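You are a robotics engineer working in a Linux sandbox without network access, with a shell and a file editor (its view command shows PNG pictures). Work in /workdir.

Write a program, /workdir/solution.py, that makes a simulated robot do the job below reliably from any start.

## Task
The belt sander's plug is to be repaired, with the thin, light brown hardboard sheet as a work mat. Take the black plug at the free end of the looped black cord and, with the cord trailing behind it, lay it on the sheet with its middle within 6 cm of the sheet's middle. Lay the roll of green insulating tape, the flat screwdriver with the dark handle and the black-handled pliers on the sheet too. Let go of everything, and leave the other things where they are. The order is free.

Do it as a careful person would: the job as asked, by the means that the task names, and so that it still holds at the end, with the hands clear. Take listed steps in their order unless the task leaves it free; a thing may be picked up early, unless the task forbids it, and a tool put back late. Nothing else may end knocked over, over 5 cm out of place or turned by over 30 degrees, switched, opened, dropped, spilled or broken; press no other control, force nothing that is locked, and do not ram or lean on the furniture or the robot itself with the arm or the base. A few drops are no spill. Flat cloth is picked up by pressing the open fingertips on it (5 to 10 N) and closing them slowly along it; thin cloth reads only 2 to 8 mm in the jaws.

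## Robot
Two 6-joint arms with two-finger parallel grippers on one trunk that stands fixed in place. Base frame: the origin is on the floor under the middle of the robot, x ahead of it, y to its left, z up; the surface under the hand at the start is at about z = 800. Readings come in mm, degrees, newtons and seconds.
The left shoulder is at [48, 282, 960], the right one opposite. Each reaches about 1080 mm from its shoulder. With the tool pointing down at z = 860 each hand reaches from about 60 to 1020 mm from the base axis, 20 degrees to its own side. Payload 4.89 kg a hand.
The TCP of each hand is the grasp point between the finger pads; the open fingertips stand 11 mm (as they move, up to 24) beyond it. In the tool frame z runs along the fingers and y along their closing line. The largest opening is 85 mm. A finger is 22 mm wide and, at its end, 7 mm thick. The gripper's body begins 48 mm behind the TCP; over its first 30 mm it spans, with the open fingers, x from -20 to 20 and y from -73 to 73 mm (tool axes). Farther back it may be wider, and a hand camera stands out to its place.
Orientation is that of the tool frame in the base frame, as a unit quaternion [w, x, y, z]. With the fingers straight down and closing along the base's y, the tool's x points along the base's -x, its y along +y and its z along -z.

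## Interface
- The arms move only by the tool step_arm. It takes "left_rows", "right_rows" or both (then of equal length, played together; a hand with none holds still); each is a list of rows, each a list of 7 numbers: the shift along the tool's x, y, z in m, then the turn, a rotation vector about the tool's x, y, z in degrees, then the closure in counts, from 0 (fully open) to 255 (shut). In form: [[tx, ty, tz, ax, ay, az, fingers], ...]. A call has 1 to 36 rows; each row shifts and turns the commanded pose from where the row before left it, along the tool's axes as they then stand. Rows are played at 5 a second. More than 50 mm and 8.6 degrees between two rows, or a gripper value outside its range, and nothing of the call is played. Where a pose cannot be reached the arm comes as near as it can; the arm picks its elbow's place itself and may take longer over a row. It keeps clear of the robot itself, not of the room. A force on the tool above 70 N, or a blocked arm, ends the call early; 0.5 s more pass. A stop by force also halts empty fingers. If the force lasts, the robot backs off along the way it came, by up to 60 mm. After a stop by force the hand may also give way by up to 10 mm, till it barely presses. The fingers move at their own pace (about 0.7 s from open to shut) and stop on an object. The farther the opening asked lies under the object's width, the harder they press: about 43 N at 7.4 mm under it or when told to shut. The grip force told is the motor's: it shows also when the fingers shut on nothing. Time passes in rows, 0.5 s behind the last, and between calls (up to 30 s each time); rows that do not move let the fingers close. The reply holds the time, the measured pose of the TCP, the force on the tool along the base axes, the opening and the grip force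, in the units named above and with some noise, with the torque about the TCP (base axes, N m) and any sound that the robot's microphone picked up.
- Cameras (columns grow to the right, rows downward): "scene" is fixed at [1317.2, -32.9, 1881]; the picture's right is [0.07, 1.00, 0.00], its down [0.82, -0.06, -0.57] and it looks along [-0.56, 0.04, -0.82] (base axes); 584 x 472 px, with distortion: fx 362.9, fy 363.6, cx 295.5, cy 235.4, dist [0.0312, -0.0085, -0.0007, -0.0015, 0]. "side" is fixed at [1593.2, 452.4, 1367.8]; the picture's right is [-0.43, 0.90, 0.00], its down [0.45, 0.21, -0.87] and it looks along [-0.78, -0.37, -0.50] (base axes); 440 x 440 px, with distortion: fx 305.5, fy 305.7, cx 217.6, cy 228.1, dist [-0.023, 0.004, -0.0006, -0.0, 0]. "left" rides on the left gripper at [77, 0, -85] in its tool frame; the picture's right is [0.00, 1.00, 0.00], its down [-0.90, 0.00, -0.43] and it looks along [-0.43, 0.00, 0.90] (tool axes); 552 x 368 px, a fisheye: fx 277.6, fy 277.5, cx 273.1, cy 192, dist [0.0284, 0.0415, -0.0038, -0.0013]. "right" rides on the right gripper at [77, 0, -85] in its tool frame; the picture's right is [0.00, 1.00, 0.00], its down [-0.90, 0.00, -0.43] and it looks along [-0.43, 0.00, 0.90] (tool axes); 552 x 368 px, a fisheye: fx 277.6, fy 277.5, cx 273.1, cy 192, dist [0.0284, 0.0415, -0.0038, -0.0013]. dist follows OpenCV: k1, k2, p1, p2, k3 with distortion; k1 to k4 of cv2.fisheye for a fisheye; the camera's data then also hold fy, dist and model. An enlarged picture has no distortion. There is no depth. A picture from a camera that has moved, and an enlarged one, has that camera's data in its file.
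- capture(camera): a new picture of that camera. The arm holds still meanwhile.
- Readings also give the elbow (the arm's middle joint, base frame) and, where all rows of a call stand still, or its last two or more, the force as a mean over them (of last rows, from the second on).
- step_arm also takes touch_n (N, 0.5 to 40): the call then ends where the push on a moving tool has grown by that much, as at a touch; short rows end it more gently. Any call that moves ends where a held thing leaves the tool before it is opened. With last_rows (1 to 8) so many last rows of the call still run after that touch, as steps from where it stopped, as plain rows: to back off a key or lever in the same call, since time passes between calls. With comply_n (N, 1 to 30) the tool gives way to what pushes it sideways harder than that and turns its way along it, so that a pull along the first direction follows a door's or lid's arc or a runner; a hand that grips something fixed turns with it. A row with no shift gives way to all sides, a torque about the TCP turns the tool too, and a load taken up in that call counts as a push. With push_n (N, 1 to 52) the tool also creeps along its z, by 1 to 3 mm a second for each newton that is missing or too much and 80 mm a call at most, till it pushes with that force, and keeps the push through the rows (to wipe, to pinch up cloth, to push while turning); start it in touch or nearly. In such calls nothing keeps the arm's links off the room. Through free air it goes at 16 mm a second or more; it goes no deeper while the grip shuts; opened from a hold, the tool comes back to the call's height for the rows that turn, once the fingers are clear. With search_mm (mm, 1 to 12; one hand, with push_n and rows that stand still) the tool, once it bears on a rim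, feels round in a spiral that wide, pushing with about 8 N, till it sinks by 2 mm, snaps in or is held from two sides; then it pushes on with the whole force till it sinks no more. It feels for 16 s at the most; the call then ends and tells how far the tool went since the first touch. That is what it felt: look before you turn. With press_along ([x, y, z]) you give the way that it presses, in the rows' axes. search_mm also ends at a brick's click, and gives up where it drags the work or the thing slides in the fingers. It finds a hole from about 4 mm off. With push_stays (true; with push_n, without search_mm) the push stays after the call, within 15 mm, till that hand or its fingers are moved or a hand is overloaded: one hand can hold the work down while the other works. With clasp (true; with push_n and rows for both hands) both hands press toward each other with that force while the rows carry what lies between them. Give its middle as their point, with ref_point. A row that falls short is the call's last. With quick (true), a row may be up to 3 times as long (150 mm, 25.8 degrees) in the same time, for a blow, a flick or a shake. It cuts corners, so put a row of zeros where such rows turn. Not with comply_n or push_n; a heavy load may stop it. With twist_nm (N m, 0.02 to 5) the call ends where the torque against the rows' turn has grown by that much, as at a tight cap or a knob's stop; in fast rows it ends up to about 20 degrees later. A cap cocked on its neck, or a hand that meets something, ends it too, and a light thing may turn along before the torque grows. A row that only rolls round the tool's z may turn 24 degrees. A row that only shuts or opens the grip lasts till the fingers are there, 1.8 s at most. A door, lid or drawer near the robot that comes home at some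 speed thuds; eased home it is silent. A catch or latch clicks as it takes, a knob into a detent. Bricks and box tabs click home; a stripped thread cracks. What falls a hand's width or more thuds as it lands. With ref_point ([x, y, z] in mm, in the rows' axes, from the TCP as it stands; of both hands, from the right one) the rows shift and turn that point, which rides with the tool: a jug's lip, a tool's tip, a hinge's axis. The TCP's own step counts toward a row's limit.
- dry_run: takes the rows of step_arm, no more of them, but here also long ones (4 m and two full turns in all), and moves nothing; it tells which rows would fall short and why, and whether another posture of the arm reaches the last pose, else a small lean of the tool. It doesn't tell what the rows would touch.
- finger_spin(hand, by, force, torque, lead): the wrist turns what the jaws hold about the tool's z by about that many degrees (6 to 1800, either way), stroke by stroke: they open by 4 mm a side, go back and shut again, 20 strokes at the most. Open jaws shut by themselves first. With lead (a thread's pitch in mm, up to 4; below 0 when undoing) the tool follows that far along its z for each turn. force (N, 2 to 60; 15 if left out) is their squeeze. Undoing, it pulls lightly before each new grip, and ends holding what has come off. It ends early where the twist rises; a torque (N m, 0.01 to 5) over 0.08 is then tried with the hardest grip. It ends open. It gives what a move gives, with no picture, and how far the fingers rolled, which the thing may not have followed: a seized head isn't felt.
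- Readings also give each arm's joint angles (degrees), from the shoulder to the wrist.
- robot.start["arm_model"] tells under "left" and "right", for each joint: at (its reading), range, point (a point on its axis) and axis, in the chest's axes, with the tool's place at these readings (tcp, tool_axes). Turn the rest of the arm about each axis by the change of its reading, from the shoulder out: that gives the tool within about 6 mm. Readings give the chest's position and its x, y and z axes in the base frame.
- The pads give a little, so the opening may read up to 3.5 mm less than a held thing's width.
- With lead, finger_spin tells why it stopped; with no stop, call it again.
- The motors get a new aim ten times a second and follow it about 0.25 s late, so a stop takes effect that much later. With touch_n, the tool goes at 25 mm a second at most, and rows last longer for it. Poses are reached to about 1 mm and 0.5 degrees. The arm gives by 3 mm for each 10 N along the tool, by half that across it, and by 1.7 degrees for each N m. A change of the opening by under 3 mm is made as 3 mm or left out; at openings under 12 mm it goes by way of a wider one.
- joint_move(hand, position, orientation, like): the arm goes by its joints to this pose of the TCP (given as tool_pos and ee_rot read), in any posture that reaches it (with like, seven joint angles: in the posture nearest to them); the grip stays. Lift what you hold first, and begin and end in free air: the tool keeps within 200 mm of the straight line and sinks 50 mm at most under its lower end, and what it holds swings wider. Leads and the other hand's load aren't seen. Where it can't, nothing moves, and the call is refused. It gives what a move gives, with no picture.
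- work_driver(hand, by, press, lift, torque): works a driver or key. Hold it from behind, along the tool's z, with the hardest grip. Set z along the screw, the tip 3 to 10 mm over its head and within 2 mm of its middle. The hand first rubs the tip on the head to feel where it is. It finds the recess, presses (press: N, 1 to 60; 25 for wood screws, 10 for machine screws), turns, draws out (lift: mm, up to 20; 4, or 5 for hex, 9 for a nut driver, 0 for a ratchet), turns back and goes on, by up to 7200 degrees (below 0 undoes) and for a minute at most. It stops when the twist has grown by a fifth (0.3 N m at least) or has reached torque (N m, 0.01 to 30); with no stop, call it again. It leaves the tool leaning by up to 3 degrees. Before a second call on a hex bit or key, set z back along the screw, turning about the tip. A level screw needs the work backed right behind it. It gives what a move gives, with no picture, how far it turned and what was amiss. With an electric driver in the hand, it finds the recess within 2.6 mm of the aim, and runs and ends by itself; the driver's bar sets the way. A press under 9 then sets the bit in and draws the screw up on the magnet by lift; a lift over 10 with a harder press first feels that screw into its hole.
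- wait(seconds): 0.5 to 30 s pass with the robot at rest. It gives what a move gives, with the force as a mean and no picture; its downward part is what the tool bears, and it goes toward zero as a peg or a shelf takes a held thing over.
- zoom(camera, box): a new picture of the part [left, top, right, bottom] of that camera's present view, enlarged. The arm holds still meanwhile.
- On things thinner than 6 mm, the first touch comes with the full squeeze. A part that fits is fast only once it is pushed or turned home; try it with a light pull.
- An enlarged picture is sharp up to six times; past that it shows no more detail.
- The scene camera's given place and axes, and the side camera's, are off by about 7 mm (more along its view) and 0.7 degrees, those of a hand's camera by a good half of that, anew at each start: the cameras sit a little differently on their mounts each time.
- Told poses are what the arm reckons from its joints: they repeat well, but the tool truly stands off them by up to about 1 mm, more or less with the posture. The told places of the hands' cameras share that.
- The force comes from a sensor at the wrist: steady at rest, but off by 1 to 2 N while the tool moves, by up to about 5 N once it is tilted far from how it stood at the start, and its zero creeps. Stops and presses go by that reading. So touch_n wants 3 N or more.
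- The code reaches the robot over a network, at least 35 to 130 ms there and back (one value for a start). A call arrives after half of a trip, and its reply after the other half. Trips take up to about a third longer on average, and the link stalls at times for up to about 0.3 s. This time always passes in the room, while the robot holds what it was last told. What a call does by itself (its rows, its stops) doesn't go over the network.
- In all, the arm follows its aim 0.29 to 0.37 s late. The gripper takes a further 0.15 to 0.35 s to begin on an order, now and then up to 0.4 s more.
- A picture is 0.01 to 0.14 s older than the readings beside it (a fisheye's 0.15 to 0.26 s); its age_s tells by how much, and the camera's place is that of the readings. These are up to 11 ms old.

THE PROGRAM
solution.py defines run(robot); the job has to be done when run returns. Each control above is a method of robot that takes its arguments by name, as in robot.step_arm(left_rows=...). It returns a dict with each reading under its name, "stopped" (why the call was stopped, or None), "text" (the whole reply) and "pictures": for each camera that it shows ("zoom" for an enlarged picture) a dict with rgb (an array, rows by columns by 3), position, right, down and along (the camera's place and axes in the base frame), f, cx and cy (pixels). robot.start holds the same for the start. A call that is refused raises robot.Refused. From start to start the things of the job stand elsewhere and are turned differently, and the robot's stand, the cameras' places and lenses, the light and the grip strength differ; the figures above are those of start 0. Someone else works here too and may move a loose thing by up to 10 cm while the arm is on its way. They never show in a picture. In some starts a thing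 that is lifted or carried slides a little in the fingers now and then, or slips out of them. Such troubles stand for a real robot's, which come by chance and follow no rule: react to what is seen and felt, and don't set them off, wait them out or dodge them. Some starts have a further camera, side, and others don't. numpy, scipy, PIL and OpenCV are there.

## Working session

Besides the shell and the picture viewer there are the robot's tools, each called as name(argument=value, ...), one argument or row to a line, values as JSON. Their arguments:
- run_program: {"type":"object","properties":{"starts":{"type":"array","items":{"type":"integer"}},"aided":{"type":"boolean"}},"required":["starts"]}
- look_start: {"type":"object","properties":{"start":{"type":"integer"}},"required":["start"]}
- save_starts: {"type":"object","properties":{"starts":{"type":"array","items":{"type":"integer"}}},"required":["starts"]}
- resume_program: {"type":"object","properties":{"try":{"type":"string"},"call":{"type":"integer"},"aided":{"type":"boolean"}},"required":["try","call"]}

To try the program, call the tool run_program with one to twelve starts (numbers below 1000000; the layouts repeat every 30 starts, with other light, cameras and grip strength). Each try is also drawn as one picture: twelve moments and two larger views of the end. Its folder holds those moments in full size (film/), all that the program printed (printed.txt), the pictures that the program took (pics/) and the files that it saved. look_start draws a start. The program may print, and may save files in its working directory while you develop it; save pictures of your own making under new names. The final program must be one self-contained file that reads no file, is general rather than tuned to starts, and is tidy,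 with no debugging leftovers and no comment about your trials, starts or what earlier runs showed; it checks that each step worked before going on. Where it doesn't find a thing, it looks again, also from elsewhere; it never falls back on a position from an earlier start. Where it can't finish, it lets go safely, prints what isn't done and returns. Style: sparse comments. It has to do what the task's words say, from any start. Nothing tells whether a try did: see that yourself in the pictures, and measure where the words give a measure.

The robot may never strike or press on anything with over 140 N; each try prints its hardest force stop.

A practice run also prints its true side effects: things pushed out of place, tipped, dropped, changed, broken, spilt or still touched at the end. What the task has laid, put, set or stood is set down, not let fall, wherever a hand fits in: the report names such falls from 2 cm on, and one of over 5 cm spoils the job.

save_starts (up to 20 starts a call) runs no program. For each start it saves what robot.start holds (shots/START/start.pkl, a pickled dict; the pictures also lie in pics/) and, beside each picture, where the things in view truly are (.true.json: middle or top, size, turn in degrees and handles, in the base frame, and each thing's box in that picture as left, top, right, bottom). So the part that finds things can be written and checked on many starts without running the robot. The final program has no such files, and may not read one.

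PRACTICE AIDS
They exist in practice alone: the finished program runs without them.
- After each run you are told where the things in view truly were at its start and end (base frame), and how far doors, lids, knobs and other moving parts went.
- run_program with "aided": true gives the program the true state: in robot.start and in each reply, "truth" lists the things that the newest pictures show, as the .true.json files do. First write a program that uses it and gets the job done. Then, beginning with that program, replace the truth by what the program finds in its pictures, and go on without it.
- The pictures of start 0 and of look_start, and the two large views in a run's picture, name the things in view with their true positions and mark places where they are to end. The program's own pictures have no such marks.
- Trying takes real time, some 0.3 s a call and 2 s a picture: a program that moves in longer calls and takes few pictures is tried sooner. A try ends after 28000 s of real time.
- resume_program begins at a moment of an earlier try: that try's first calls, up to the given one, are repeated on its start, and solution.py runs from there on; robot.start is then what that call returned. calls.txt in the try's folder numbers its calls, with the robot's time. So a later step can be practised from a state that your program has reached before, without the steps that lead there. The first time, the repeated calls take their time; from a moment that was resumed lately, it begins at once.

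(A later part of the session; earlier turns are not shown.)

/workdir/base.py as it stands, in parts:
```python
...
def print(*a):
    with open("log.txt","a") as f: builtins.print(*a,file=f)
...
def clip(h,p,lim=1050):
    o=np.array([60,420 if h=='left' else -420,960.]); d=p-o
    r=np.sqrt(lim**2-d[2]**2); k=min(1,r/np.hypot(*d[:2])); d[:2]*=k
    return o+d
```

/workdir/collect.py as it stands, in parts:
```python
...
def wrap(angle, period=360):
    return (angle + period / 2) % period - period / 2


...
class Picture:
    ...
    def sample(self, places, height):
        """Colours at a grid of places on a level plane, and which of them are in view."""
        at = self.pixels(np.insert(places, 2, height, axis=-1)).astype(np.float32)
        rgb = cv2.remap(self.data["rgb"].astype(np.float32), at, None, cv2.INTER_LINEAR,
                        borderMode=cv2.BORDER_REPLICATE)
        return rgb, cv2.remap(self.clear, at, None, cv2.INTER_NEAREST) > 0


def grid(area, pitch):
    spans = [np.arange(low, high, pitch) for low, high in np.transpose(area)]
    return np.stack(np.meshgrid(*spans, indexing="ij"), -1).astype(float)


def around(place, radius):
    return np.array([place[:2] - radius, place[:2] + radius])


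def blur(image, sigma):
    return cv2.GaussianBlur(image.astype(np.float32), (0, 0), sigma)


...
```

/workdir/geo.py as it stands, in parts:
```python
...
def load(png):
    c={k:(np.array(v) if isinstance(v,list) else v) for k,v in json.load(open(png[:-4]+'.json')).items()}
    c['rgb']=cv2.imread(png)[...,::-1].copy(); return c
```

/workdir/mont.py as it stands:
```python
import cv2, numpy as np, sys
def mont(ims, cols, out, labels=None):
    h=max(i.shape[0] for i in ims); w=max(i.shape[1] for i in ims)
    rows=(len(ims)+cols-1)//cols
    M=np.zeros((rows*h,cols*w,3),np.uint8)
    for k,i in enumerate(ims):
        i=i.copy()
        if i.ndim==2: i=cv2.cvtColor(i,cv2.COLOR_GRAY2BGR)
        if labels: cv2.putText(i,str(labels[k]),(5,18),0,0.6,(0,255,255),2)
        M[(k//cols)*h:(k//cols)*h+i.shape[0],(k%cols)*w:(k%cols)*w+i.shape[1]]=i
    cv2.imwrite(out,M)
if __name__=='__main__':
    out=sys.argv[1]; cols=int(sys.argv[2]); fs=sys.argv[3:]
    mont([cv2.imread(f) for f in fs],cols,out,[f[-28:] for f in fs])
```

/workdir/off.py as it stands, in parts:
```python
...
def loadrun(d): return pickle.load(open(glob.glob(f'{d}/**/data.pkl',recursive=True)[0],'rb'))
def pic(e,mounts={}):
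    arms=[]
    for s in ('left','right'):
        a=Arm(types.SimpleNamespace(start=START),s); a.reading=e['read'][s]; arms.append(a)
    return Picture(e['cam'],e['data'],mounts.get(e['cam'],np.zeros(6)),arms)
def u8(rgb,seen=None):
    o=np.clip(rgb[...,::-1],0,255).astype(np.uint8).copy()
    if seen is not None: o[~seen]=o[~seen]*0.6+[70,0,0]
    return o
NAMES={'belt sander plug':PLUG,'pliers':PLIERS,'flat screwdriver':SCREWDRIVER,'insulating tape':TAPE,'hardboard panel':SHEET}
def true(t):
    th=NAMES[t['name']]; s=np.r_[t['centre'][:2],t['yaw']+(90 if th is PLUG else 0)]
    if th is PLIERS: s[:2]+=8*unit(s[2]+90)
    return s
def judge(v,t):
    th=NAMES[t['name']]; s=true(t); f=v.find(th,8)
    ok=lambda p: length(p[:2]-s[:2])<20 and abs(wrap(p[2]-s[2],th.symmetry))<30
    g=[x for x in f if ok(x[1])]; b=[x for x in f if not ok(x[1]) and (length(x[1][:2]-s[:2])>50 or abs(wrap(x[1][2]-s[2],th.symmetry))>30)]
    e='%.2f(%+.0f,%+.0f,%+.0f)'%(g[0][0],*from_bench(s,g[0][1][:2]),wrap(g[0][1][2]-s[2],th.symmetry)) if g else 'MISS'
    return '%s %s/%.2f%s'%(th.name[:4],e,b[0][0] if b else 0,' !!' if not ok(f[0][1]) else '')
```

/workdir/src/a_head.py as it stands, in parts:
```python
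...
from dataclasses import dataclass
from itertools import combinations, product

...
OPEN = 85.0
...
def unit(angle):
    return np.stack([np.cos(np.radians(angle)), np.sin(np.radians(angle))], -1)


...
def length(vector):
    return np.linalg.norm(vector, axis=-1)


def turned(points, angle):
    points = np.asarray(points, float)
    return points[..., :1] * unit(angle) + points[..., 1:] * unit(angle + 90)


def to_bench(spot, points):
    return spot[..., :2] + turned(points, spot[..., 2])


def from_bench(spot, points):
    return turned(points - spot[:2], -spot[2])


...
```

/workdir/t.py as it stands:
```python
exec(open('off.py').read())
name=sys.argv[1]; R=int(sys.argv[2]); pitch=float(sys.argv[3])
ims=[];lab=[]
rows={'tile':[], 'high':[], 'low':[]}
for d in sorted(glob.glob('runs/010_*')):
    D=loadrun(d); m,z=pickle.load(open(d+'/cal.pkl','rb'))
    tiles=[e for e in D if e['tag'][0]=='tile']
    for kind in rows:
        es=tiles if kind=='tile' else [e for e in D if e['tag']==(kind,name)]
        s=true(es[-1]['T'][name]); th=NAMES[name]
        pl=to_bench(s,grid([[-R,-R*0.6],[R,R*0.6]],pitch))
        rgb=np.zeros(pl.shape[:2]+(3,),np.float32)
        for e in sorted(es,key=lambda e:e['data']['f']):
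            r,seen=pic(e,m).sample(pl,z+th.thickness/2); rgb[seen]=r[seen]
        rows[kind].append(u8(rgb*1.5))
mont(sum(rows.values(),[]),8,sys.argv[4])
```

View /workdir/my/a.png

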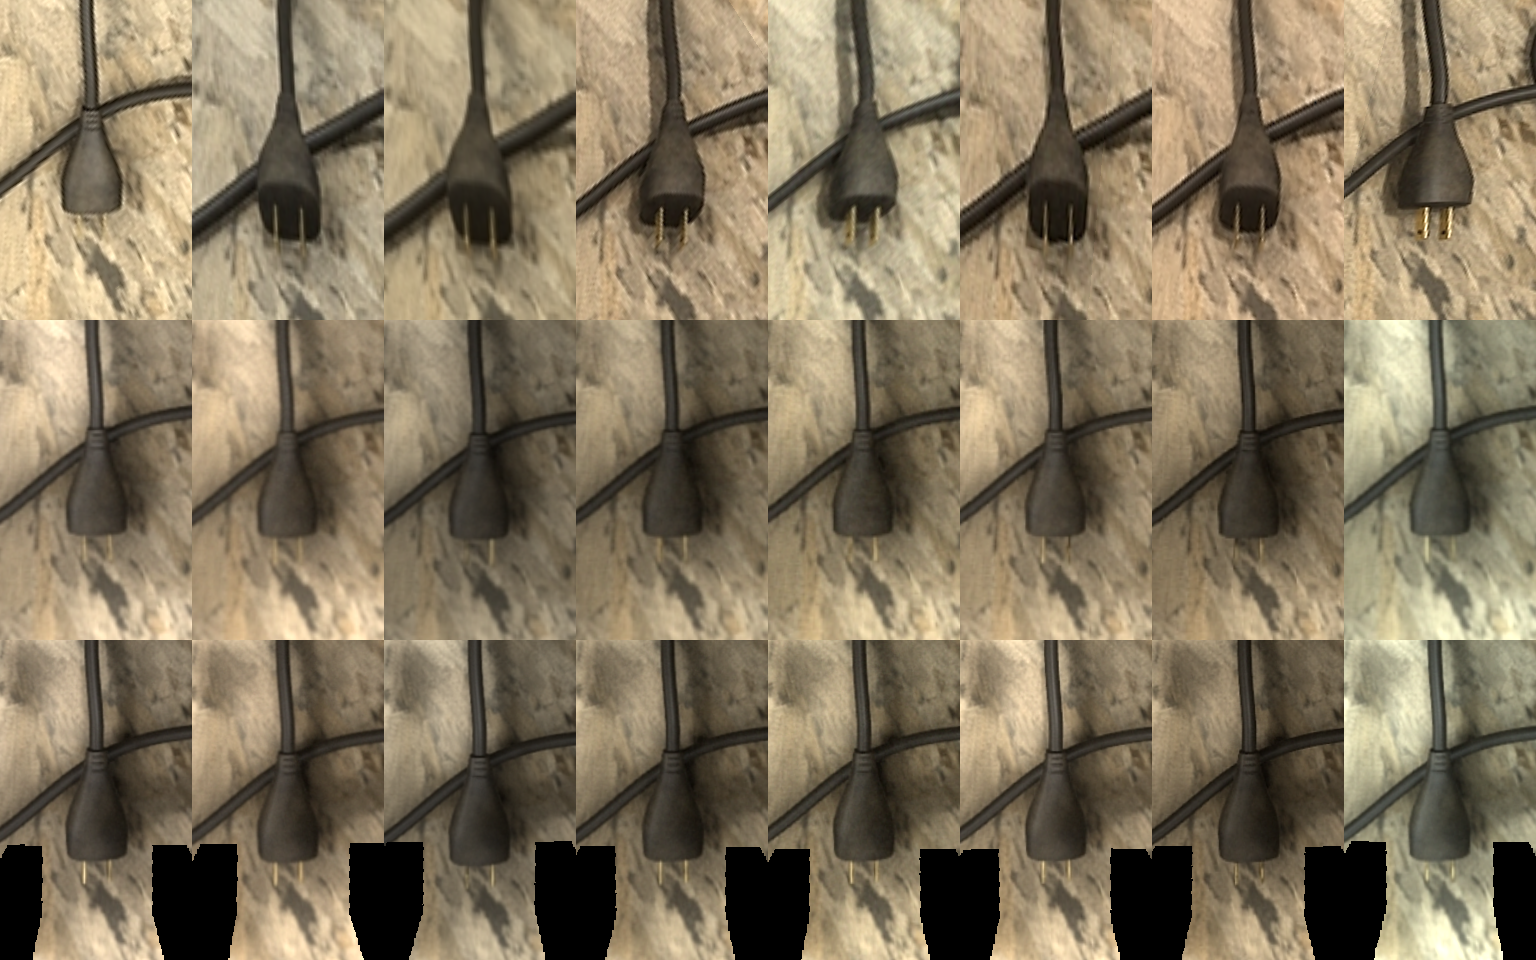

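View /workdir/my/b.png

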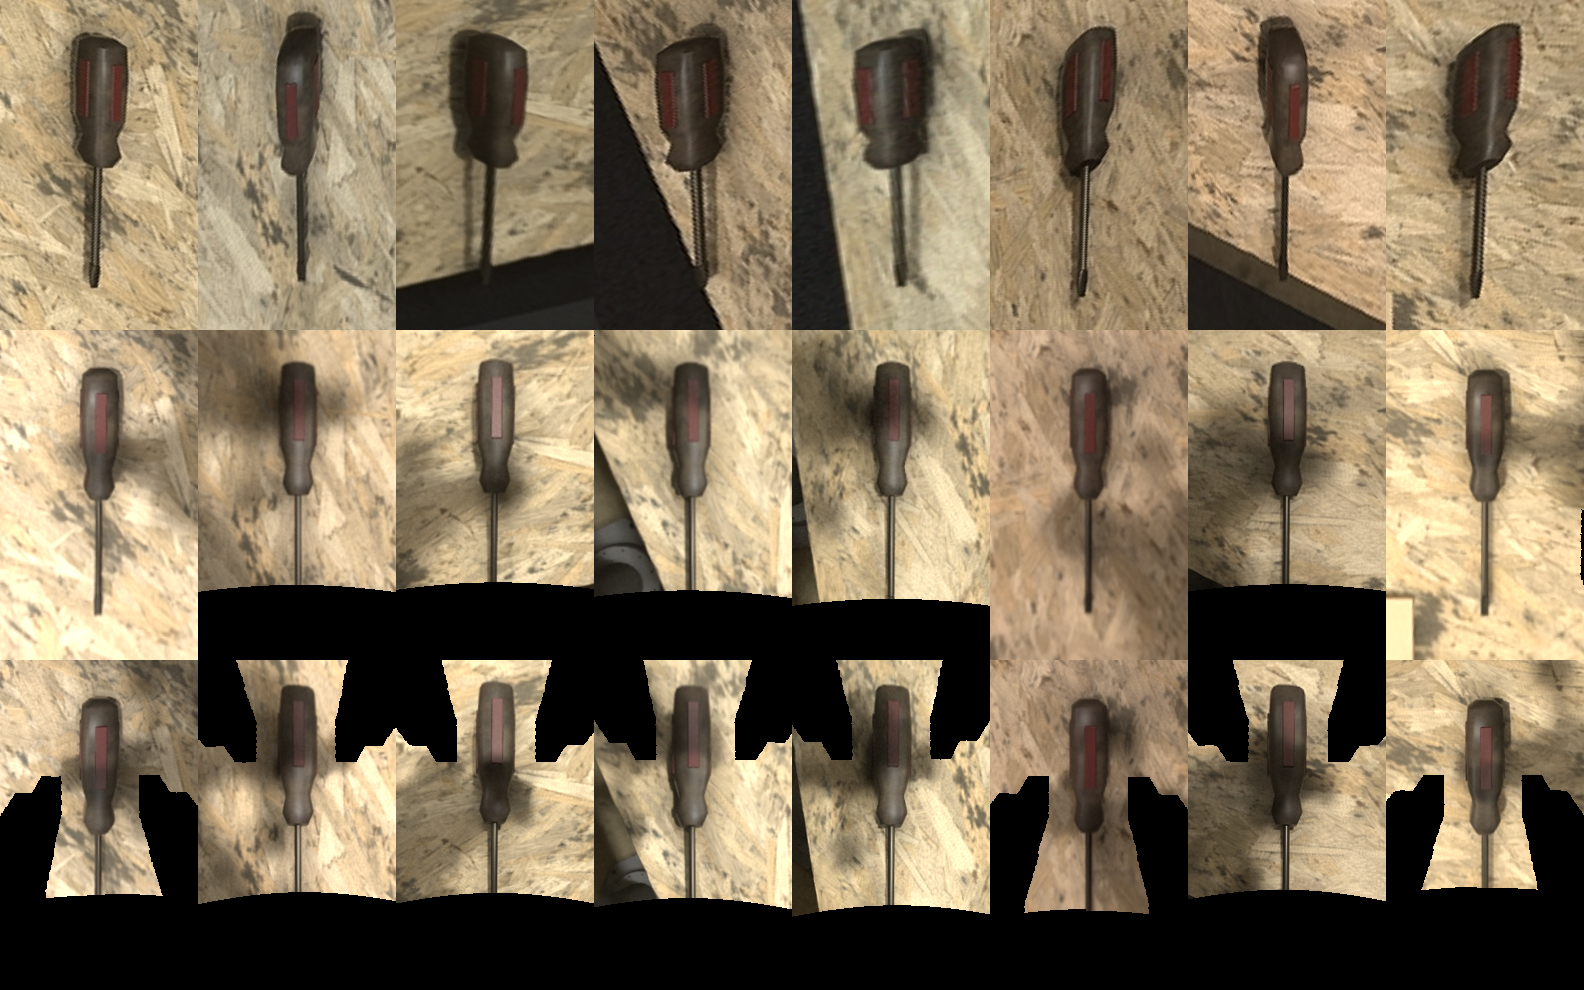

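```bash
cd /workdir && python3 t.py "pliers" 115 0.7 my/a.png; python3 t.py "insulating tape" 75 0.7 my/b.png
```

```text
(no output)
```

View /workdir/my/a.png

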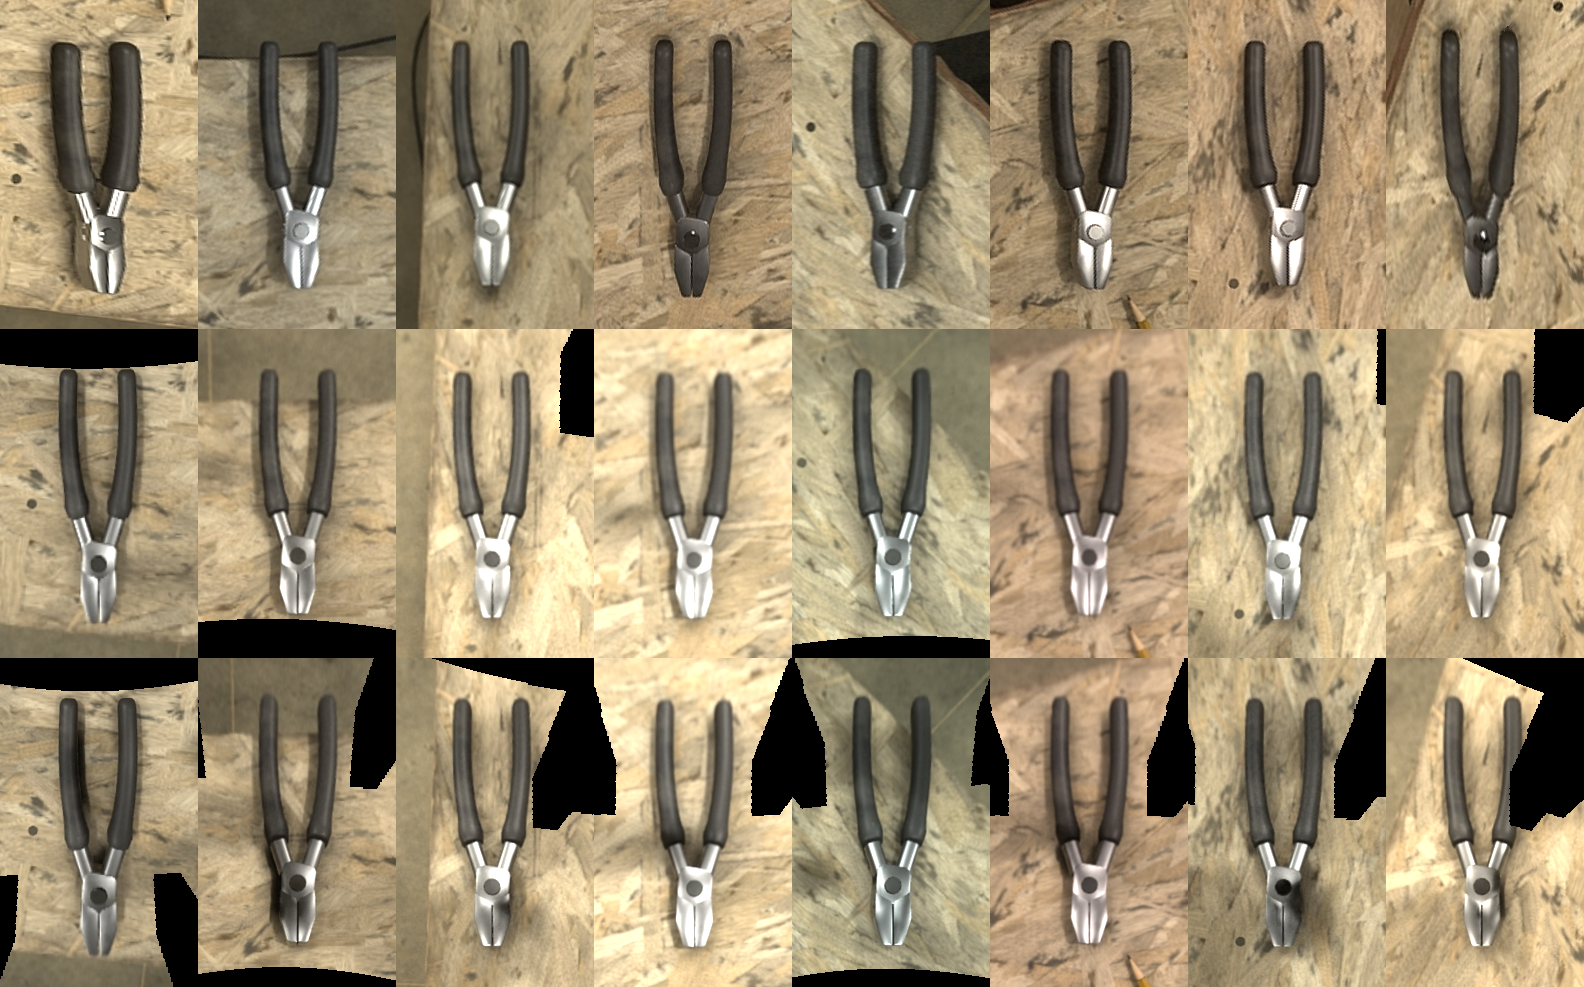

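View /workdir/my/b.png

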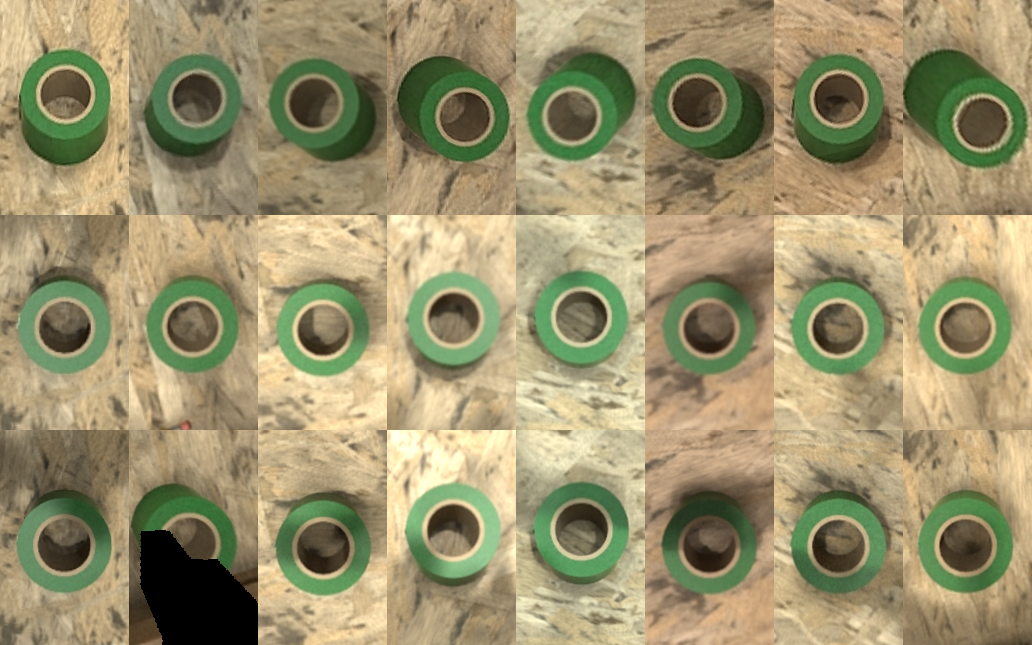

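```bash
cd /workdir && cp src/d_shapes.py my/d_old.py && cat > src/d_shapes.py <<'E'
def tube(*sections, side=0.0, roundness=1.0):
    """Convex pieces of a lying tube, from its sections: (place along it, half width, half height)."""
    circle = unit(np.arange(0, 360, 22.5))
    circle = np.sign(circle) * abs(circle) ** roundness
    rings = [np.insert(circle * half + [shift, 0], 0, along, axis=1)
             for (along, *half), shift in zip(sections, np.broadcast_to(side, len(sections)))]
    return [np.r_[a, b] for a, b in zip(rings, rings[1:])]


def prism(corners, low=0, high=0):
    return [np.concatenate([np.insert(np.asarray(corners, float), 2, level, axis=1) for level in (low, high)])]


@dataclass(frozen=True)
class Part:
    """Convex pieces that stand out from their surroundings in one tone; without a tone, a hole."""
    tone: str
    pieces: list
    weight: float = 0.0


@dataclass(frozen=True, eq=False)
class Thing:
    """A shape along its heading, with heights counted from `level` above what it lies on."""
    name: str
    parts: tuple
    level: float
    symmetry: float = 360
    grip_at: float = 0
    grip_widths: tuple = (0, 0)
    opening: float = OPEN

    @cached_property
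    def corners(self):
        return np.concatenate([piece[:, :2] for part in self.parts for piece in part.pieces])

    @cached_property
    def canvas(self):
        return grid(np.round([self.corners.min(0) - 45, self.corners.max(0) + 45]), 1)

    @cached_property
    def radius(self):
        return length(self.corners).max()

    def draw(self, slant):
        """Which part covers each cell of the canvas, seen along a slanted line."""
        labels = np.zeros(np.multiply(self.canvas.shape[:2], 2), np.uint8)
        for label, part in enumerate(self.parts, 1):
            for piece in part.pieces:
                cells = (piece[:, :2] + piece[:, 2:] * slant - self.canvas[0, 0])[:, ::-1] * 32
                cv2.fillConvexPoly(labels, cv2.convexHull(cells.astype(np.int32)), label * bool(part.tone), shift=4)
        return labels[::2, ::2]

    def probes(self, slant):
        """For each part: points inside it, round it and on its edge, and the edge's inward normals."""
        labels = self.draw(slant)
        margin = max(2, self.radius / 45)
        for label, part in enumerate(self.parts, 1):
            if part.tone:
                area = labels == label
                distance = cv2.distanceTransform((~area).astype(np.uint8), cv2.DIST_L2, 3)
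                inside, rim, edge = (tuple(np.argwhere(cells)[::cells.sum() // 300 + 1].T) for cells in (
                    area, (labels == 0) & (distance > margin) & (distance < 4 * margin), (labels == 0) & (distance < 1.2)))
                normals = gradient(area, 1.5)[edge]
                normals /= length(normals)[:, None] + 1e-6
                yield part, self.canvas[inside], self.canvas[rim], self.canvas[edge] + 0.7 * normals, normals


CIRCLE = unit(np.arange(0, 360, 10))
SHEET = Thing("sheet", (Part("plain", prism(list(product((-214, 214), (-154, 154)))), 1),), 4, symmetry=180)
PLUG = Thing("plug", (
    Part("dark", tube((-44, 3.4, 3.4), (-26, 3.4, 3.4)), 0.25),
    Part("dark", tube((-26, 4.3, 4.3), (-17, 5, 5), (-10, 7.5, 7), (0, 11.7, 9.5), (8, 14.4, 11), (15, 15.3, 11.5),
                      (24, 15, 11.3), (26, 13.5, 10), roundness=0.7), 0.75),
), 12, grip_at=15, grip_widths=(18, 35), opening=46)
PLIERS = Thing("pliers", (
    Part("steel", [piece for sign in (1, -1) for piece in tube((14, 4, 4), (36, 4, 4), side=(14 * sign, 7 * sign))]
         + tube((34, 10, 5), (42, 12.5, 5), (68, 12, 5), (87, 6, 4)), 0.3),
    Part("dark", [piece for sign in (1, -1) for piece in tube(
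        (-87, 3, 4), (-84, 5.6, 7), (-45, 6, 7.5), (-15, 6, 7.5), (0, 6, 7.5), (10, 7.2, 8), (15, 5, 6),
        side=sign * np.array([20.5, 20.5, 22, 20, 18, 16, 15]))], 0.7),
), 8, grip_at=3, grip_widths=(40, 58), opening=66)
SCREWDRIVER = Thing("screwdriver", (
    Part("dark", tube((0, 3, 3), (104, 3, 3)), 0.35),
    Part("dark", tube(*((along, radius, radius) for along, radius in (
        (-110, 9), (-107, 13), (-90, 16), (-50, 16), (-24, 11), (-8, 12.5), (0, 9.5), (2, 6)))), 0.65),
), 14, grip_at=-48, grip_widths=(22, 36), opening=52)
TAPE = Thing("tape", (Part("green", prism(31 * CIRCLE, low=-19), 1), Part("", prism(21 * CIRCLE))),
             19, symmetry=1, grip_widths=(55, 66), opening=80)


def ramp(values, low, high):
    return np.clip((values - low) / (high - low), 0, 1).astype(np.float32)


def gradient(image, sigma):
    return np.stack(np.gradient(blur(image, sigma)), -1)


class TopView:
    """One camera's pictures, laid out on a level plane."""

    def __init__(self, pictures, area, height, pitch):
        self.places, self.pitch = grid(area, pitch), pitch
        self.eye = pictures[0].position - [0, 0, height]
        self.rgb = np.zeros(self.places.shape[:2] + (3,), np.float32)
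        self.seen = np.zeros(self.places.shape[:2], bool)
        for picture in pictures:
            rgb, seen = picture.sample(self.places, height)
            self.rgb[seen | ~self.seen] = rgb[seen | ~self.seen]
            self.seen |= seen
        self.tones = self.find_tones() if self.seen.any() else {}
        self.edges = {name: self.find_edges(tone) for name, tone in self.tones.items()}

    def find_tones(self):
        light = np.log(self.rgb.mean(-1) + 8)
        red, green, blue = np.moveaxis(np.log(blur(self.rgb, 1 / self.pitch) + 8), -1, 0)
        shade = np.percentile(light[self.seen], 85) - light
        grain = blur(abs(blur(light, 1.5 / self.pitch) - blur(light, 4 / self.pitch)), 3 / self.pitch)
        grain /= np.percentile(grain[self.seen & (shade < 0.3)], 80) + 1e-6
        return {"dark": shade, "steel": 2 * (blue - red), "green": green - red,
                "plain": blur(ramp(grain, 0.6, 0.35) * ramp(shade, 0.8, 0.35), 3 / self.pitch)}

    def find_edges(self, tone):
        slope = gradient(tone, max(0.7, 0.8 / self.pitch)) / self.pitch
        return slope / np.hypot(length(slope), 0.03)[..., None]

    def read(self, image, places):
        at = ((places - self.places[0, 0]) / self.pitch).astype(np.float32)
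        return cv2.remap(image.astype(np.float32, copy=False), at[..., 1], at[..., 0], cv2.INTER_LINEAR)

    def probes(self, thing, spot):
        return list(thing.probes(np.clip(-from_bench(spot, self.eye[:2]) / self.eye[2], -2, 2)))

    def fit(self, probes, spots, detail=None):
        """How well a shape fits at each spot, from 0 to 1."""
        def mean(values, seen):
            return (values * seen).mean(1, keepdims=True) / np.maximum(seen.mean(1, keepdims=True), 1e-3)

        score = 1.0
        for part, *points, normals in probes:
            inside, rim, edge = (to_bench(spots[:, None], each) for each in points)
            seen = [self.read(self.seen, places) for places in (inside, rim, edge)]
            inner, outer = (self.read(self.tones[part.tone], places) for places in (inside, rim))
            facing = (self.read(self.edges[part.tone], edge) * turned(normals, spots[:, 2:])).sum(-1)
            terms = (mean(ramp(inner - mean(outer, seen[1]), 0, 0.4), seen[0]),
                     mean(ramp(mean(inner, seen[0]) - outer, 0, 0.4), seen[1]),
                     mean(np.maximum(facing, 0) ** 4, seen[2]), ramp(seen[2].mean(1, keepdims=True), 0, 0.5))
            if detail is not None: detail.append([float(t[0,0]) for t in terms])
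            score = score * (np.sqrt(terms[0] * terms[1]) * terms[2] * terms[3] + 0.01) ** part.weight
        return score[:, 0]

    def refine(self, thing, spot):
        moves = np.array(list(product((0, -1, 1), repeat=3))) * [1, 1, np.degrees(1.5 / thing.radius)]
        probes = self.probes(thing, spot)
        for step in (3, 1.5, 0.5):
            for _ in range(6):
                scores = self.fit(probes, spot + step * moves)
                spot = spot + step * moves[scores.argmax()]
                if scores.argmax() == 0:
                    break
        return scores.max(), spot

    def find(self, thing, count=6):
        """The best fits of the thing as (score, spot), best first."""
        if not self.tones:
            return []
        skip = max(1, round(max(3, thing.radius / 35) / self.pitch))
        places, pitch = self.places[::skip, ::skip], skip * self.pitch
        layers = {}
        for name in {part.tone for part in thing.parts if part.tone}:
            tone = ramp(self.tones[name] - np.percentile(self.tones[name][self.seen], 30), 0, 0.8)
            layers[name] = blur(np.dstack([tone, self.edges[name]]) * self.seen[..., None], skip / 2)[::skip, ::skip]
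        half = int((thing.radius + 65) / pitch)
        best, heading = np.zeros((2, *places.shape[:2]))
        for angle in np.arange(0, thing.symmetry, 6):
            kernels = {name: np.zeros((2 * half + 1, 2 * half + 1, 3), np.float32) for name in layers}
            for part, *points, normals in self.probes(thing, np.r_[places[self.seen[::skip, ::skip]].mean(0), angle]):
                for each, value in zip(points, ([1, 0, 0], [-1, 0, 0], np.insert(2 * turned(normals, angle), 0, 0, 1))):
                    cells = np.round(turned(each, angle) / pitch).astype(int) + half
                    np.add.at(kernels[part.tone], tuple(cells.T), np.multiply(value, part.weight / len(each)))
            score = sum(cv2.filter2D(layers[name][..., i], -1, kernels[name][..., i], borderType=cv2.BORDER_CONSTANT)
                        for name in layers for i in range(3))
            heading[score > best] = angle
            best = np.maximum(best, score)
        fits = []
        for _ in range(count):
            peak = np.unravel_index(best.argmax(), best.shape)
            fits.append(self.refine(thing, np.r_[places[peak], heading[peak]]) + (len(fits),))
            best[length(places - places[peak]) < thing.radius / 3] = 0
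        return sorted(fits, key=lambda fit: -fit[0])


E
sed -i 's/^from itertools import/from functools import cached_property\nfrom itertools import/' src/a_head.py
cat > t.py <<'E'
exec(open('off.py').read())
ims=[]
for name,R,pitch in (('belt sander plug',60,0.15),('pliers',120,0.3),('flat screwdriver',120,0.3),('insulating tape',60,0.15)):
    acc=0;n=0; th=NAMES[name]
    for d in sorted(glob.glob('runs/010_*')):
        D=loadrun(d); m,z=pickle.load(open(d+'/cal.pkl','rb'))
        e=[e for e in D if e['tag']==('high',name)][0]
        s=true(e['T'][name]); p=pic(e,m)
        v=TopView([p],around(s,170),z+th.level,1); sc,s2=v.refine(th,s); print(name,round(sc,2),from_bench(s,s2[:2]),round(s2[2]-s[2],1))
        G=grid([[-R,-R*0.6],[R,R*0.6]],pitch)
        r,seen=p.sample(to_bench(s2,G),z+th.level); acc=acc+r*seen[...,None]; n=n+seen[...,None]
    im=u8(acc/np.maximum(n,1)*1.5)
    for part,ins,rim,edge,nor in th.probes(np.zeros(2)):
        for q in edge: cv2.circle(im,tuple(((q-G[0,0])/pitch).astype(int)[::-1].tolist()),1,(0,255,255),-1)
    ims.append(im)
mont(ims,4,'my/a.png')
E
python3 t.py
```

```text
belt sander plug 0.42 [-1.6  0. ] 0.0
belt sander plug 0.44 [-0.3 -0.6] 0.0
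belt sander plug 0.35 [ 0.8 -0.8] 0.0
belt sander plug 0.39 [-1.  -0.3] 0.0
belt sander plug 0.34 [-1.3 -0.9] 0.0
belt sander plug 0.37 [-0.8 -0.8] 0.0
belt sander plug 0.36 [0. 0.] 0.0
belt sander plug 0.39 [-1.6  0. ] 0.0
pliers 0.61 [ 0.4 -1.1] 0.5
pliers 0.58 [0.5 0. ] 0.5
pliers 0.62 [ 0.9 -2.5] 0.5
pliers 0.64 [0.5 0.1] 0.5
pliers 0.64 [-0.4  0.3] 1.0
pliers 0.63 [-0.5 -0.1] 0.5
pliers 0.6 [-0.5 -3.5] 0.0
pliers 0.63 [-0.3 -2.5] 0.0
flat screwdriver 0.73 [ 2.1 -0.2] -0.4
flat screwdriver 0.76 [-1.7  0.6] 0.0
flat screwdriver 0.76 [-3.9 -0.9] -0.8
flat screwdriver 0.67 [-0.5 -1.3] 0.4
flat screwdriver 0.7 [-1.6  0.3] -0.4
flat screwdriver 0.74 [ 1.6 -0.3] -0.4
flat screwdriver 0.8 [-2.  -0.7] -0.8
flat screwdriver 0.74 [2.2 0. ] 0.0
insulating tape 0.5 [0.1 0.5] 38.8
insulating tape 0.61 [-0.4 -0.6] 45.7
insulating tape 0.58 [2.5 0.6] 25.0
insulating tape 0.45 [0.2 1.6] -44.4
insulating tape 0.62 [-0.8  0.8] -37.4
insulating tape 0.55 [ 1.1 -0.1] 27.7
insulating tape 0.61 [ 1.3 -0.7] -25.0
insulating tape 0.65 [ 0.6 -1. ] 37.4
```

View /workdir/my/a.png

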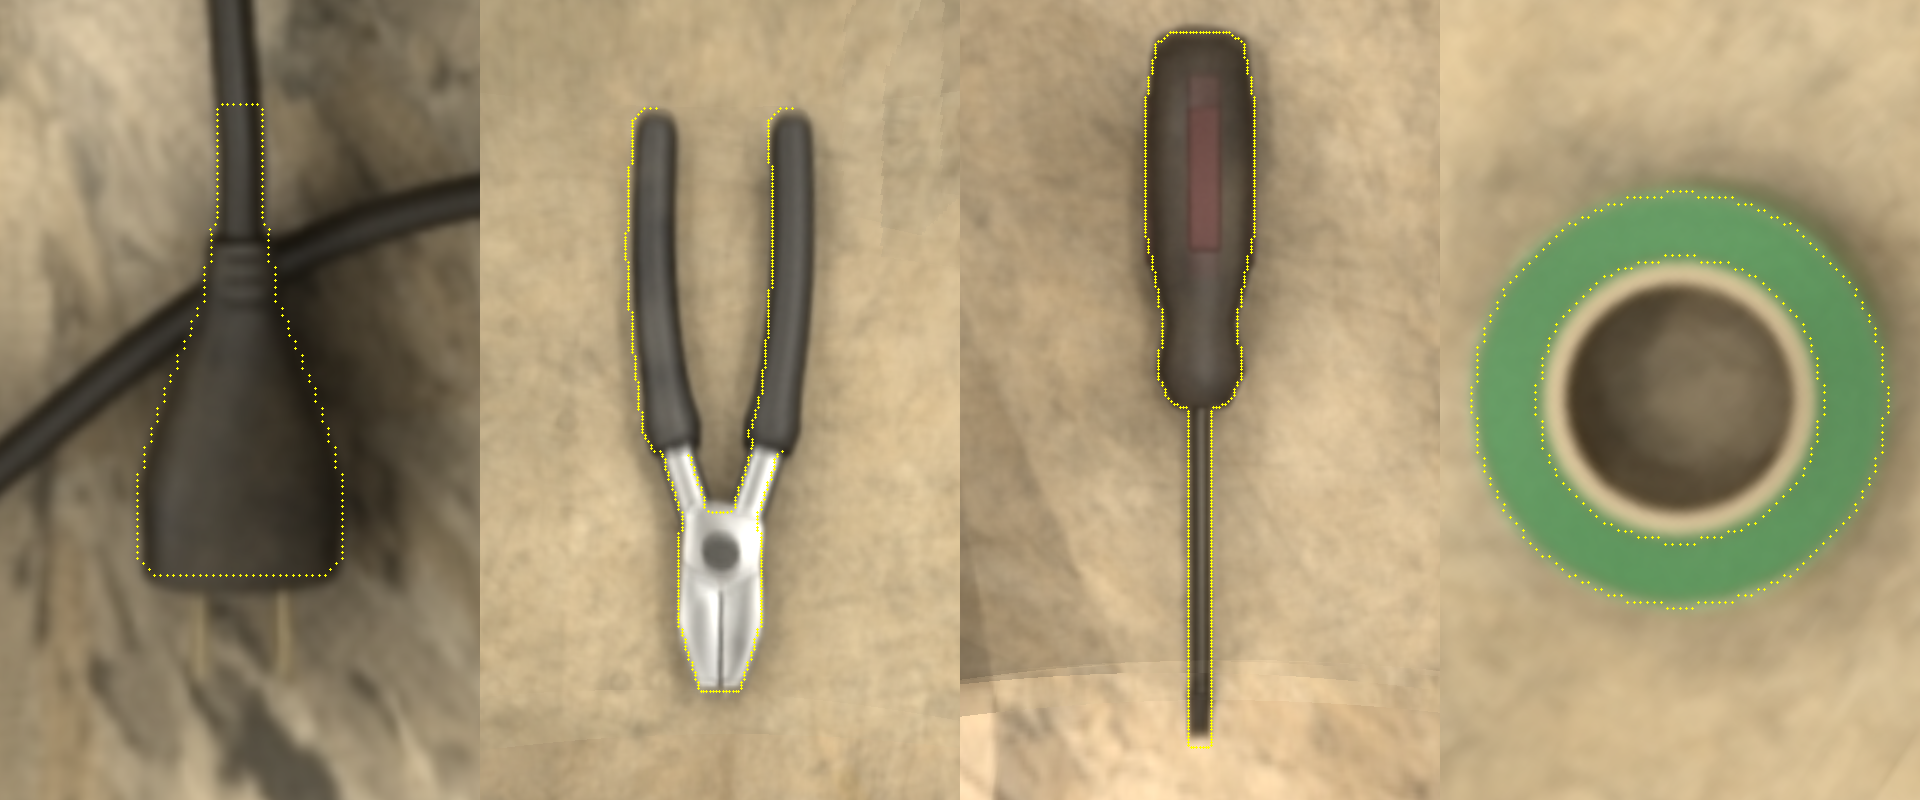

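```bash
cd /workdir && python3 - <<'E'
import re
s=open('src/d_shapes.py').read()
s=s.replace('''tuple(np.argwhere(cells)[::cells.sum() // 300 + 1].T) for cells in (''','''tuple(some_of(np.argwhere(cells), 250).T) for cells in (''')
s=s.replace('''@dataclass(frozen=True)
class Part''','''def some_of(items, count):
    return np.random.default_rng(0).choice(items, min(count, len(items)), replace=False)


@dataclass(frozen=True)
class Part''')
s=s.replace('''tube((-44, 3.4, 3.4), (-26, 3.4, 3.4))''','''tube((-44, 3.4, 3.4), (-24, 3.4, 3.4))''')
s=s.replace('''tube((-26, 4.3, 4.3), (-17, 5, 5), (-10, 7.5, 7), (0, 11.7, 9.5), (8, 14.4, 11), (15, 15.3, 11.5),
                      (24, 15, 11.3), (26, 13.5, 10), roundness=0.7)''','''tube((-24, 4.3, 4.3), (-15, 5, 5), (-9, 7, 6.5), (0, 10.7, 9), (8, 13.3, 10.5), (16, 14.7, 11.5),
                      (25, 14.7, 11.3), (27.5, 13.5, 10), roundness=0.7)''')
s=s.replace("prism(21 * CIRCLE)","prism(20 * CIRCLE)").replace("prism(31 * CIRCLE","prism(30.5 * CIRCLE")
open('src/d_shapes.py','w').write(s)
s=open('off.py').read()
s=s[:s.index('def judge')]+'''def judge(f,t):
    th=NAMES[t['name']]; s=true(t); f=sorted(f,key=lambda x:-x[0])
    ok=lambda p: length(p[:2]-s[:2])<20 and abs(wrap(p[2]-s[2],th.symmetry))<30
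    g=[x for x in f if ok(x[1])]; b=[x for x in f if not ok(x[1]) and (length(x[1][:2]-s[:2])>th.radius)]
    e='%.2f#%d(%+.0f,%+.0f,%+.0f)'%(g[0][0],g[0][2] if len(g[0])>2 else 0,*from_bench(s,g[0][1][:2]),wrap(g[0][1][2]-s[2],th.symmetry)) if g else 'MISS'
    return '%s %s/%.2f%s'%(th.name[:4],e,b[0][0] if b else 0,' !!' if not ok(f[0][1]) else '')
'''
open('off.py','w').write(s)
E
cat > ev.py <<'E'
exec(open('off.py').read())
for d in sorted(glob.glob('runs/010_*')):
    D=loadrun(d); m,z=pickle.load(open(d+'/cal.pkl','rb')); print(d)
    tiles=[e for e in D if e['tag'][0]=='tile']; P=[pic(e,m) for e in tiles]; out=[]; t0=time.time()
    for n,th in NAMES.items():
        f=[]
        for x in (180,680):
            for y in (-900,-300,300):
                r=min(th.radius,150); f+=TopView(P,np.array([[x-r,y-r],[x+500+r,y+600+r]]),z+th.level,1.5).find(th,4)
        out.append(judge(f,tiles[-1]['T'][n]))
    print('  scene',' | '.join(out),round(time.time()-t0,1))
    for kind in ('high','low'):
        out=[]; t0=time.time()
        for e in D:
            if e['tag'][0]==kind:
                n=e['tag'][1]; th=NAMES[n]; t=e['T'][n]
                out.append(judge(TopView([pic(e,m)],around(true(t),th.radius+120),z+th.level,1).find(th),t))
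        print('  ',kind,' | '.join(out),round(time.time()-t0,1))
E
python3 ev.py
```

```text
runs/010_start1
  scene plug MISS/0.45 !! | plie 0.58#0(+2,+0,+2)/0.17 | scre 0.53#0(+2,-1,-2)/0.25 | tape 0.78#0(+0,+0,+0)/0.04 | shee 0.81#0(+1,-1,+0)/0.23 26.9
   high plug MISS/0.49 !! | plie 0.56#2(+1,-0,-0)/0.15 | scre 0.72#0(+2,-0,-0)/0.18 | tape 0.55#0(+1,+0,-0)/0.02 2.4
   low plug 0.28#4(-2,+11,-5)/0.40 !! | plie 0.50#0(+1,-1,-0)/0.12 | scre 0.65#0(+3,-0,-0)/0.30 | tape 0.53#0(+0,-0,+0)/0.03 2.4
runs/010_start11
  scene plug 0.65#1(-1,+0,+1)/0.46 | plie 0.43#0(+0,+1,+1)/0.15 | scre 0.68#0(+2,+1,+1)/0.32 | tape 0.59#0(-2,-1,-0)/0.04 | shee 0.74#0(+3,-1,-0)/0.22 25.0
   high plug MISS/0.49 !! | plie 0.52#0(+1,+1,+0)/0.00 | scre 0.75#0(-2,+1,+0)/0.28 | tape 0.64#0(-0,-1,+0)/0.02 2.4
   low plug 0.26#5(-1,+10,-5)/0.47 !! | plie 0.45#0(-1,+0,+0)/0.07 | scre 0.62#0(-2,+1,+0)/0.30 | tape 0.50#0(-2,-8,-0)/0.04 2.4
runs/010_start30
  scene plug 0.62#0(+0,-0,+1)/0.40 | plie 0.55#0(+0,-3,+0)/0.16 | scre 0.48#0(+1,-2,-3)/0.32 | tape 0.64#2(+2,+0,-0)/0.04 | shee 0.72#1(+2,-3,-0)/0.24 26.5
   high plug 0.31#5(-1,+6,+10)/0.49 !! | plie 0.60#0(+1,-2,-0)/0.00 | scre 0.75#0(-5,-1,-1)/0.25 | tape 0.58#0(+3,-0,+0)/0.02 2.5
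   low plug 0.30#5(+0,+6,+10)/0.43 !! | plie 0.57#0(+0,-2,+0)/0.00 | scre 0.67#0(-10,-1,-1)/0.12 | tape 0.57#0(+2,+0,+0)/0.03 2.5
runs/010_start35
  scene plug 0.48#3(-3,-0,+0)/0.38 | plie 0.53#0(+2,-1,+0)/0.19 | scre 0.40#2(-0,+2,+2)/0.33 | tape 0.79#0(+0,+2,+0)/0.05 | shee 0.74#0(+1,+2,-0)/0.31 26.1
   high plug MISS/0.50 !! | plie 0.57#3(+2,+1,+0)/0.11 | scre 0.65#0(-1,-1,+0)/0.11 | tape 0.49#0(-0,+1,-0)/0.02 2.6
   low plug 0.32#4(-3,+6,+9)/0.46 !! | plie 0.57#0(+1,+1,+0)/0.14 | scre 0.52#0(-1,-1,+0)/0.09 | tape 0.47#0(-0,+1,+0)/0.03 2.5
runs/010_start39
  scene plug MISS/0.45 !! | plie 0.55#3(+1,+1,-1)/0.18 | scre 0.46#0(+0,+2,+3)/0.39 | tape 0.75#0(-0,+1,+0)/0.06 | shee 0.69#0(+2,-1,+0)/0.16 26.0
   high plug MISS/0.47 !! | plie 0.58#0(-0,+1,+0)/0.12 | scre 0.69#0(-2,+0,-1)/0.11 | tape 0.63#0(-1,+1,+0)/0.02 2.4
   low plug MISS/0.45 !! | plie 0.56#2(-1,+1,+1)/0.12 | scre 0.19#3(+16,-7,+9)/0.13 !! | tape 0.58#0(-1,+1,-0)/0.03 2.3
runs/010_start44
  scene plug 0.62#0(-2,+1,+1)/0.35 | plie 0.47#0(-0,-1,+5)/0.19 | scre 0.51#1(+1,-3,-2)/0.42 | tape 0.72#0(+1,-1,+0)/0.03 | shee 0.75#0(+1,-3,-1)/0.21 25.2
   high plug MISS/0.48 !! | plie 0.56#2(+0,+0,+0)/0.00 | scre 0.74#0(+2,-0,-0)/0.26 | tape 0.55#0(+1,+0,+0)/0.03 2.5
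   low plug 0.24#5(-12,+13,-2)/0.40 !! | plie 0.55#0(-1,+0,-0)/0.00 | scre 0.69#0(+4,-0,+0)/0.24 | tape 0.50#0(+2,+0,-0)/0.02 2.5
runs/010_start45
  scene plug 0.60#3(-3,+1,+1)/0.42 | plie 0.49#0(-0,-2,+1)/0.16 | scre 0.61#0(-0,-1,-1)/0.31 | tape 0.79#0(+1,-0,-0)/0.05 | shee 0.73#0(-1,-2,-0)/0.19 24.8
   high plug MISS/0.50 !! | plie 0.55#3(+3,-3,-1)/0.12 | scre 0.81#0(-2,-1,-1)/0.15 | tape 0.65#0(+1,-1,-0)/0.03 2.2
   low plug 0.27#4(-1,+10,-5)/0.44 !! | plie 0.53#2(+1,-2,-1)/0.14 | scre 0.64#0(-2,-1,-1)/0.10 | tape 0.59#2(+1,+1,-0)/0.03 2.2
runs/010_start47
  scene plug MISS/0.41 !! | plie 0.50#0(-0,-4,+0)/0.20 | scre 0.64#0(-1,-1,-3)/0.50 | tape 0.70#2(+1,-1,+0)/0.05 | shee 0.79#0(+1,-0,-1)/0.13 25.7
   high plug MISS/0.48 !! | plie 0.59#0(+0,-2,-0)/0.00 | scre 0.71#0(+2,+0,-0)/0.00 | tape 0.64#0(+1,-2,-0)/0.02 2.5
   low plug 0.30#5(-2,+6,+10)/0.44 !! | plie 0.53#3(-0,-2,+0)/0.12 | scre 0.69#0(+4,-0,-0)/0.11 | tape 0.60#0(+1,-2,+0)/0.03 2.6
```

```bash
cd /workdir && cat > fp.py <<'E'
exec(open('off.py').read())
n=sys.argv[1]; th=NAMES[n]; R=th.radius*1.35; ims=[]
def crop(v,s):
    det=[]; sc=v.fit(v.probes(th,s),s[None],det)[0]
    G=grid([[-R,-R*0.7],[R,R*0.7]],R/130); im=u8(v.read(v.rgb,to_bench(s,G))*1.5)
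    for pr in v.probes(th,s):
        for q in pr[-2]: im[tuple(np.clip(((q-G[0,0])/(R/130)).astype(int),0,np.array(im.shape[:2])-1))]=(0,255,255)
    cv2.putText(im,'%.2f'%sc,(2,14),0,0.5,(255,255,0),2)
    for k,t in enumerate(det): cv2.putText(im,' '.join('%d'%(100*x) for x in t),(2,235+k*16),0,0.45,(255,255,255),1)
    return im
for d in sorted(glob.glob('runs/010_*'))[::2]+['runs/010_start47']:
    D=loadrun(d); m,z=pickle.load(open(d+'/cal.pkl','rb'))
    tiles=[e for e in D if e['tag'][0]=='tile']; P=[pic(e,m) for e in tiles]; s=true(tiles[-1]['T'][n]); f=[]
    for x in (180,680):
        for y in (-900,-300,300):
            r=min(th.radius,150); v=TopView(P,np.array([[x-r,y-r],[x+500+r,y+600+r]]),z+th.level,1.5); f+=[(a[0],a[1],v) for a in v.find(th,4)]
    v=TopView(P,around(s,200),z+th.level,1.5); ims.append(crop(v,v.refine(th,s)[1]))
    ims+=[crop(a[2],a[1]) for a in sorted(f,key=lambda a:-a[0]) if length(a[1][:2]-s[:2])>15][:4]
    e=[e for e in D if e['tag']==('high',n)][0]; v=TopView([pic(e,m)],around(s,th.radius+120),z+th.level,1)
    ims.append(crop(v,v.refine(th,s)[1])); ims+=[crop(v,a[1]) for a in v.find(th,8) if length(a[1][:2]-s[:2])>5][:3]
mont(ims,9,'my/a.png')
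E
python3 fp.py "belt sander plug"
```

```text
(no output)
```

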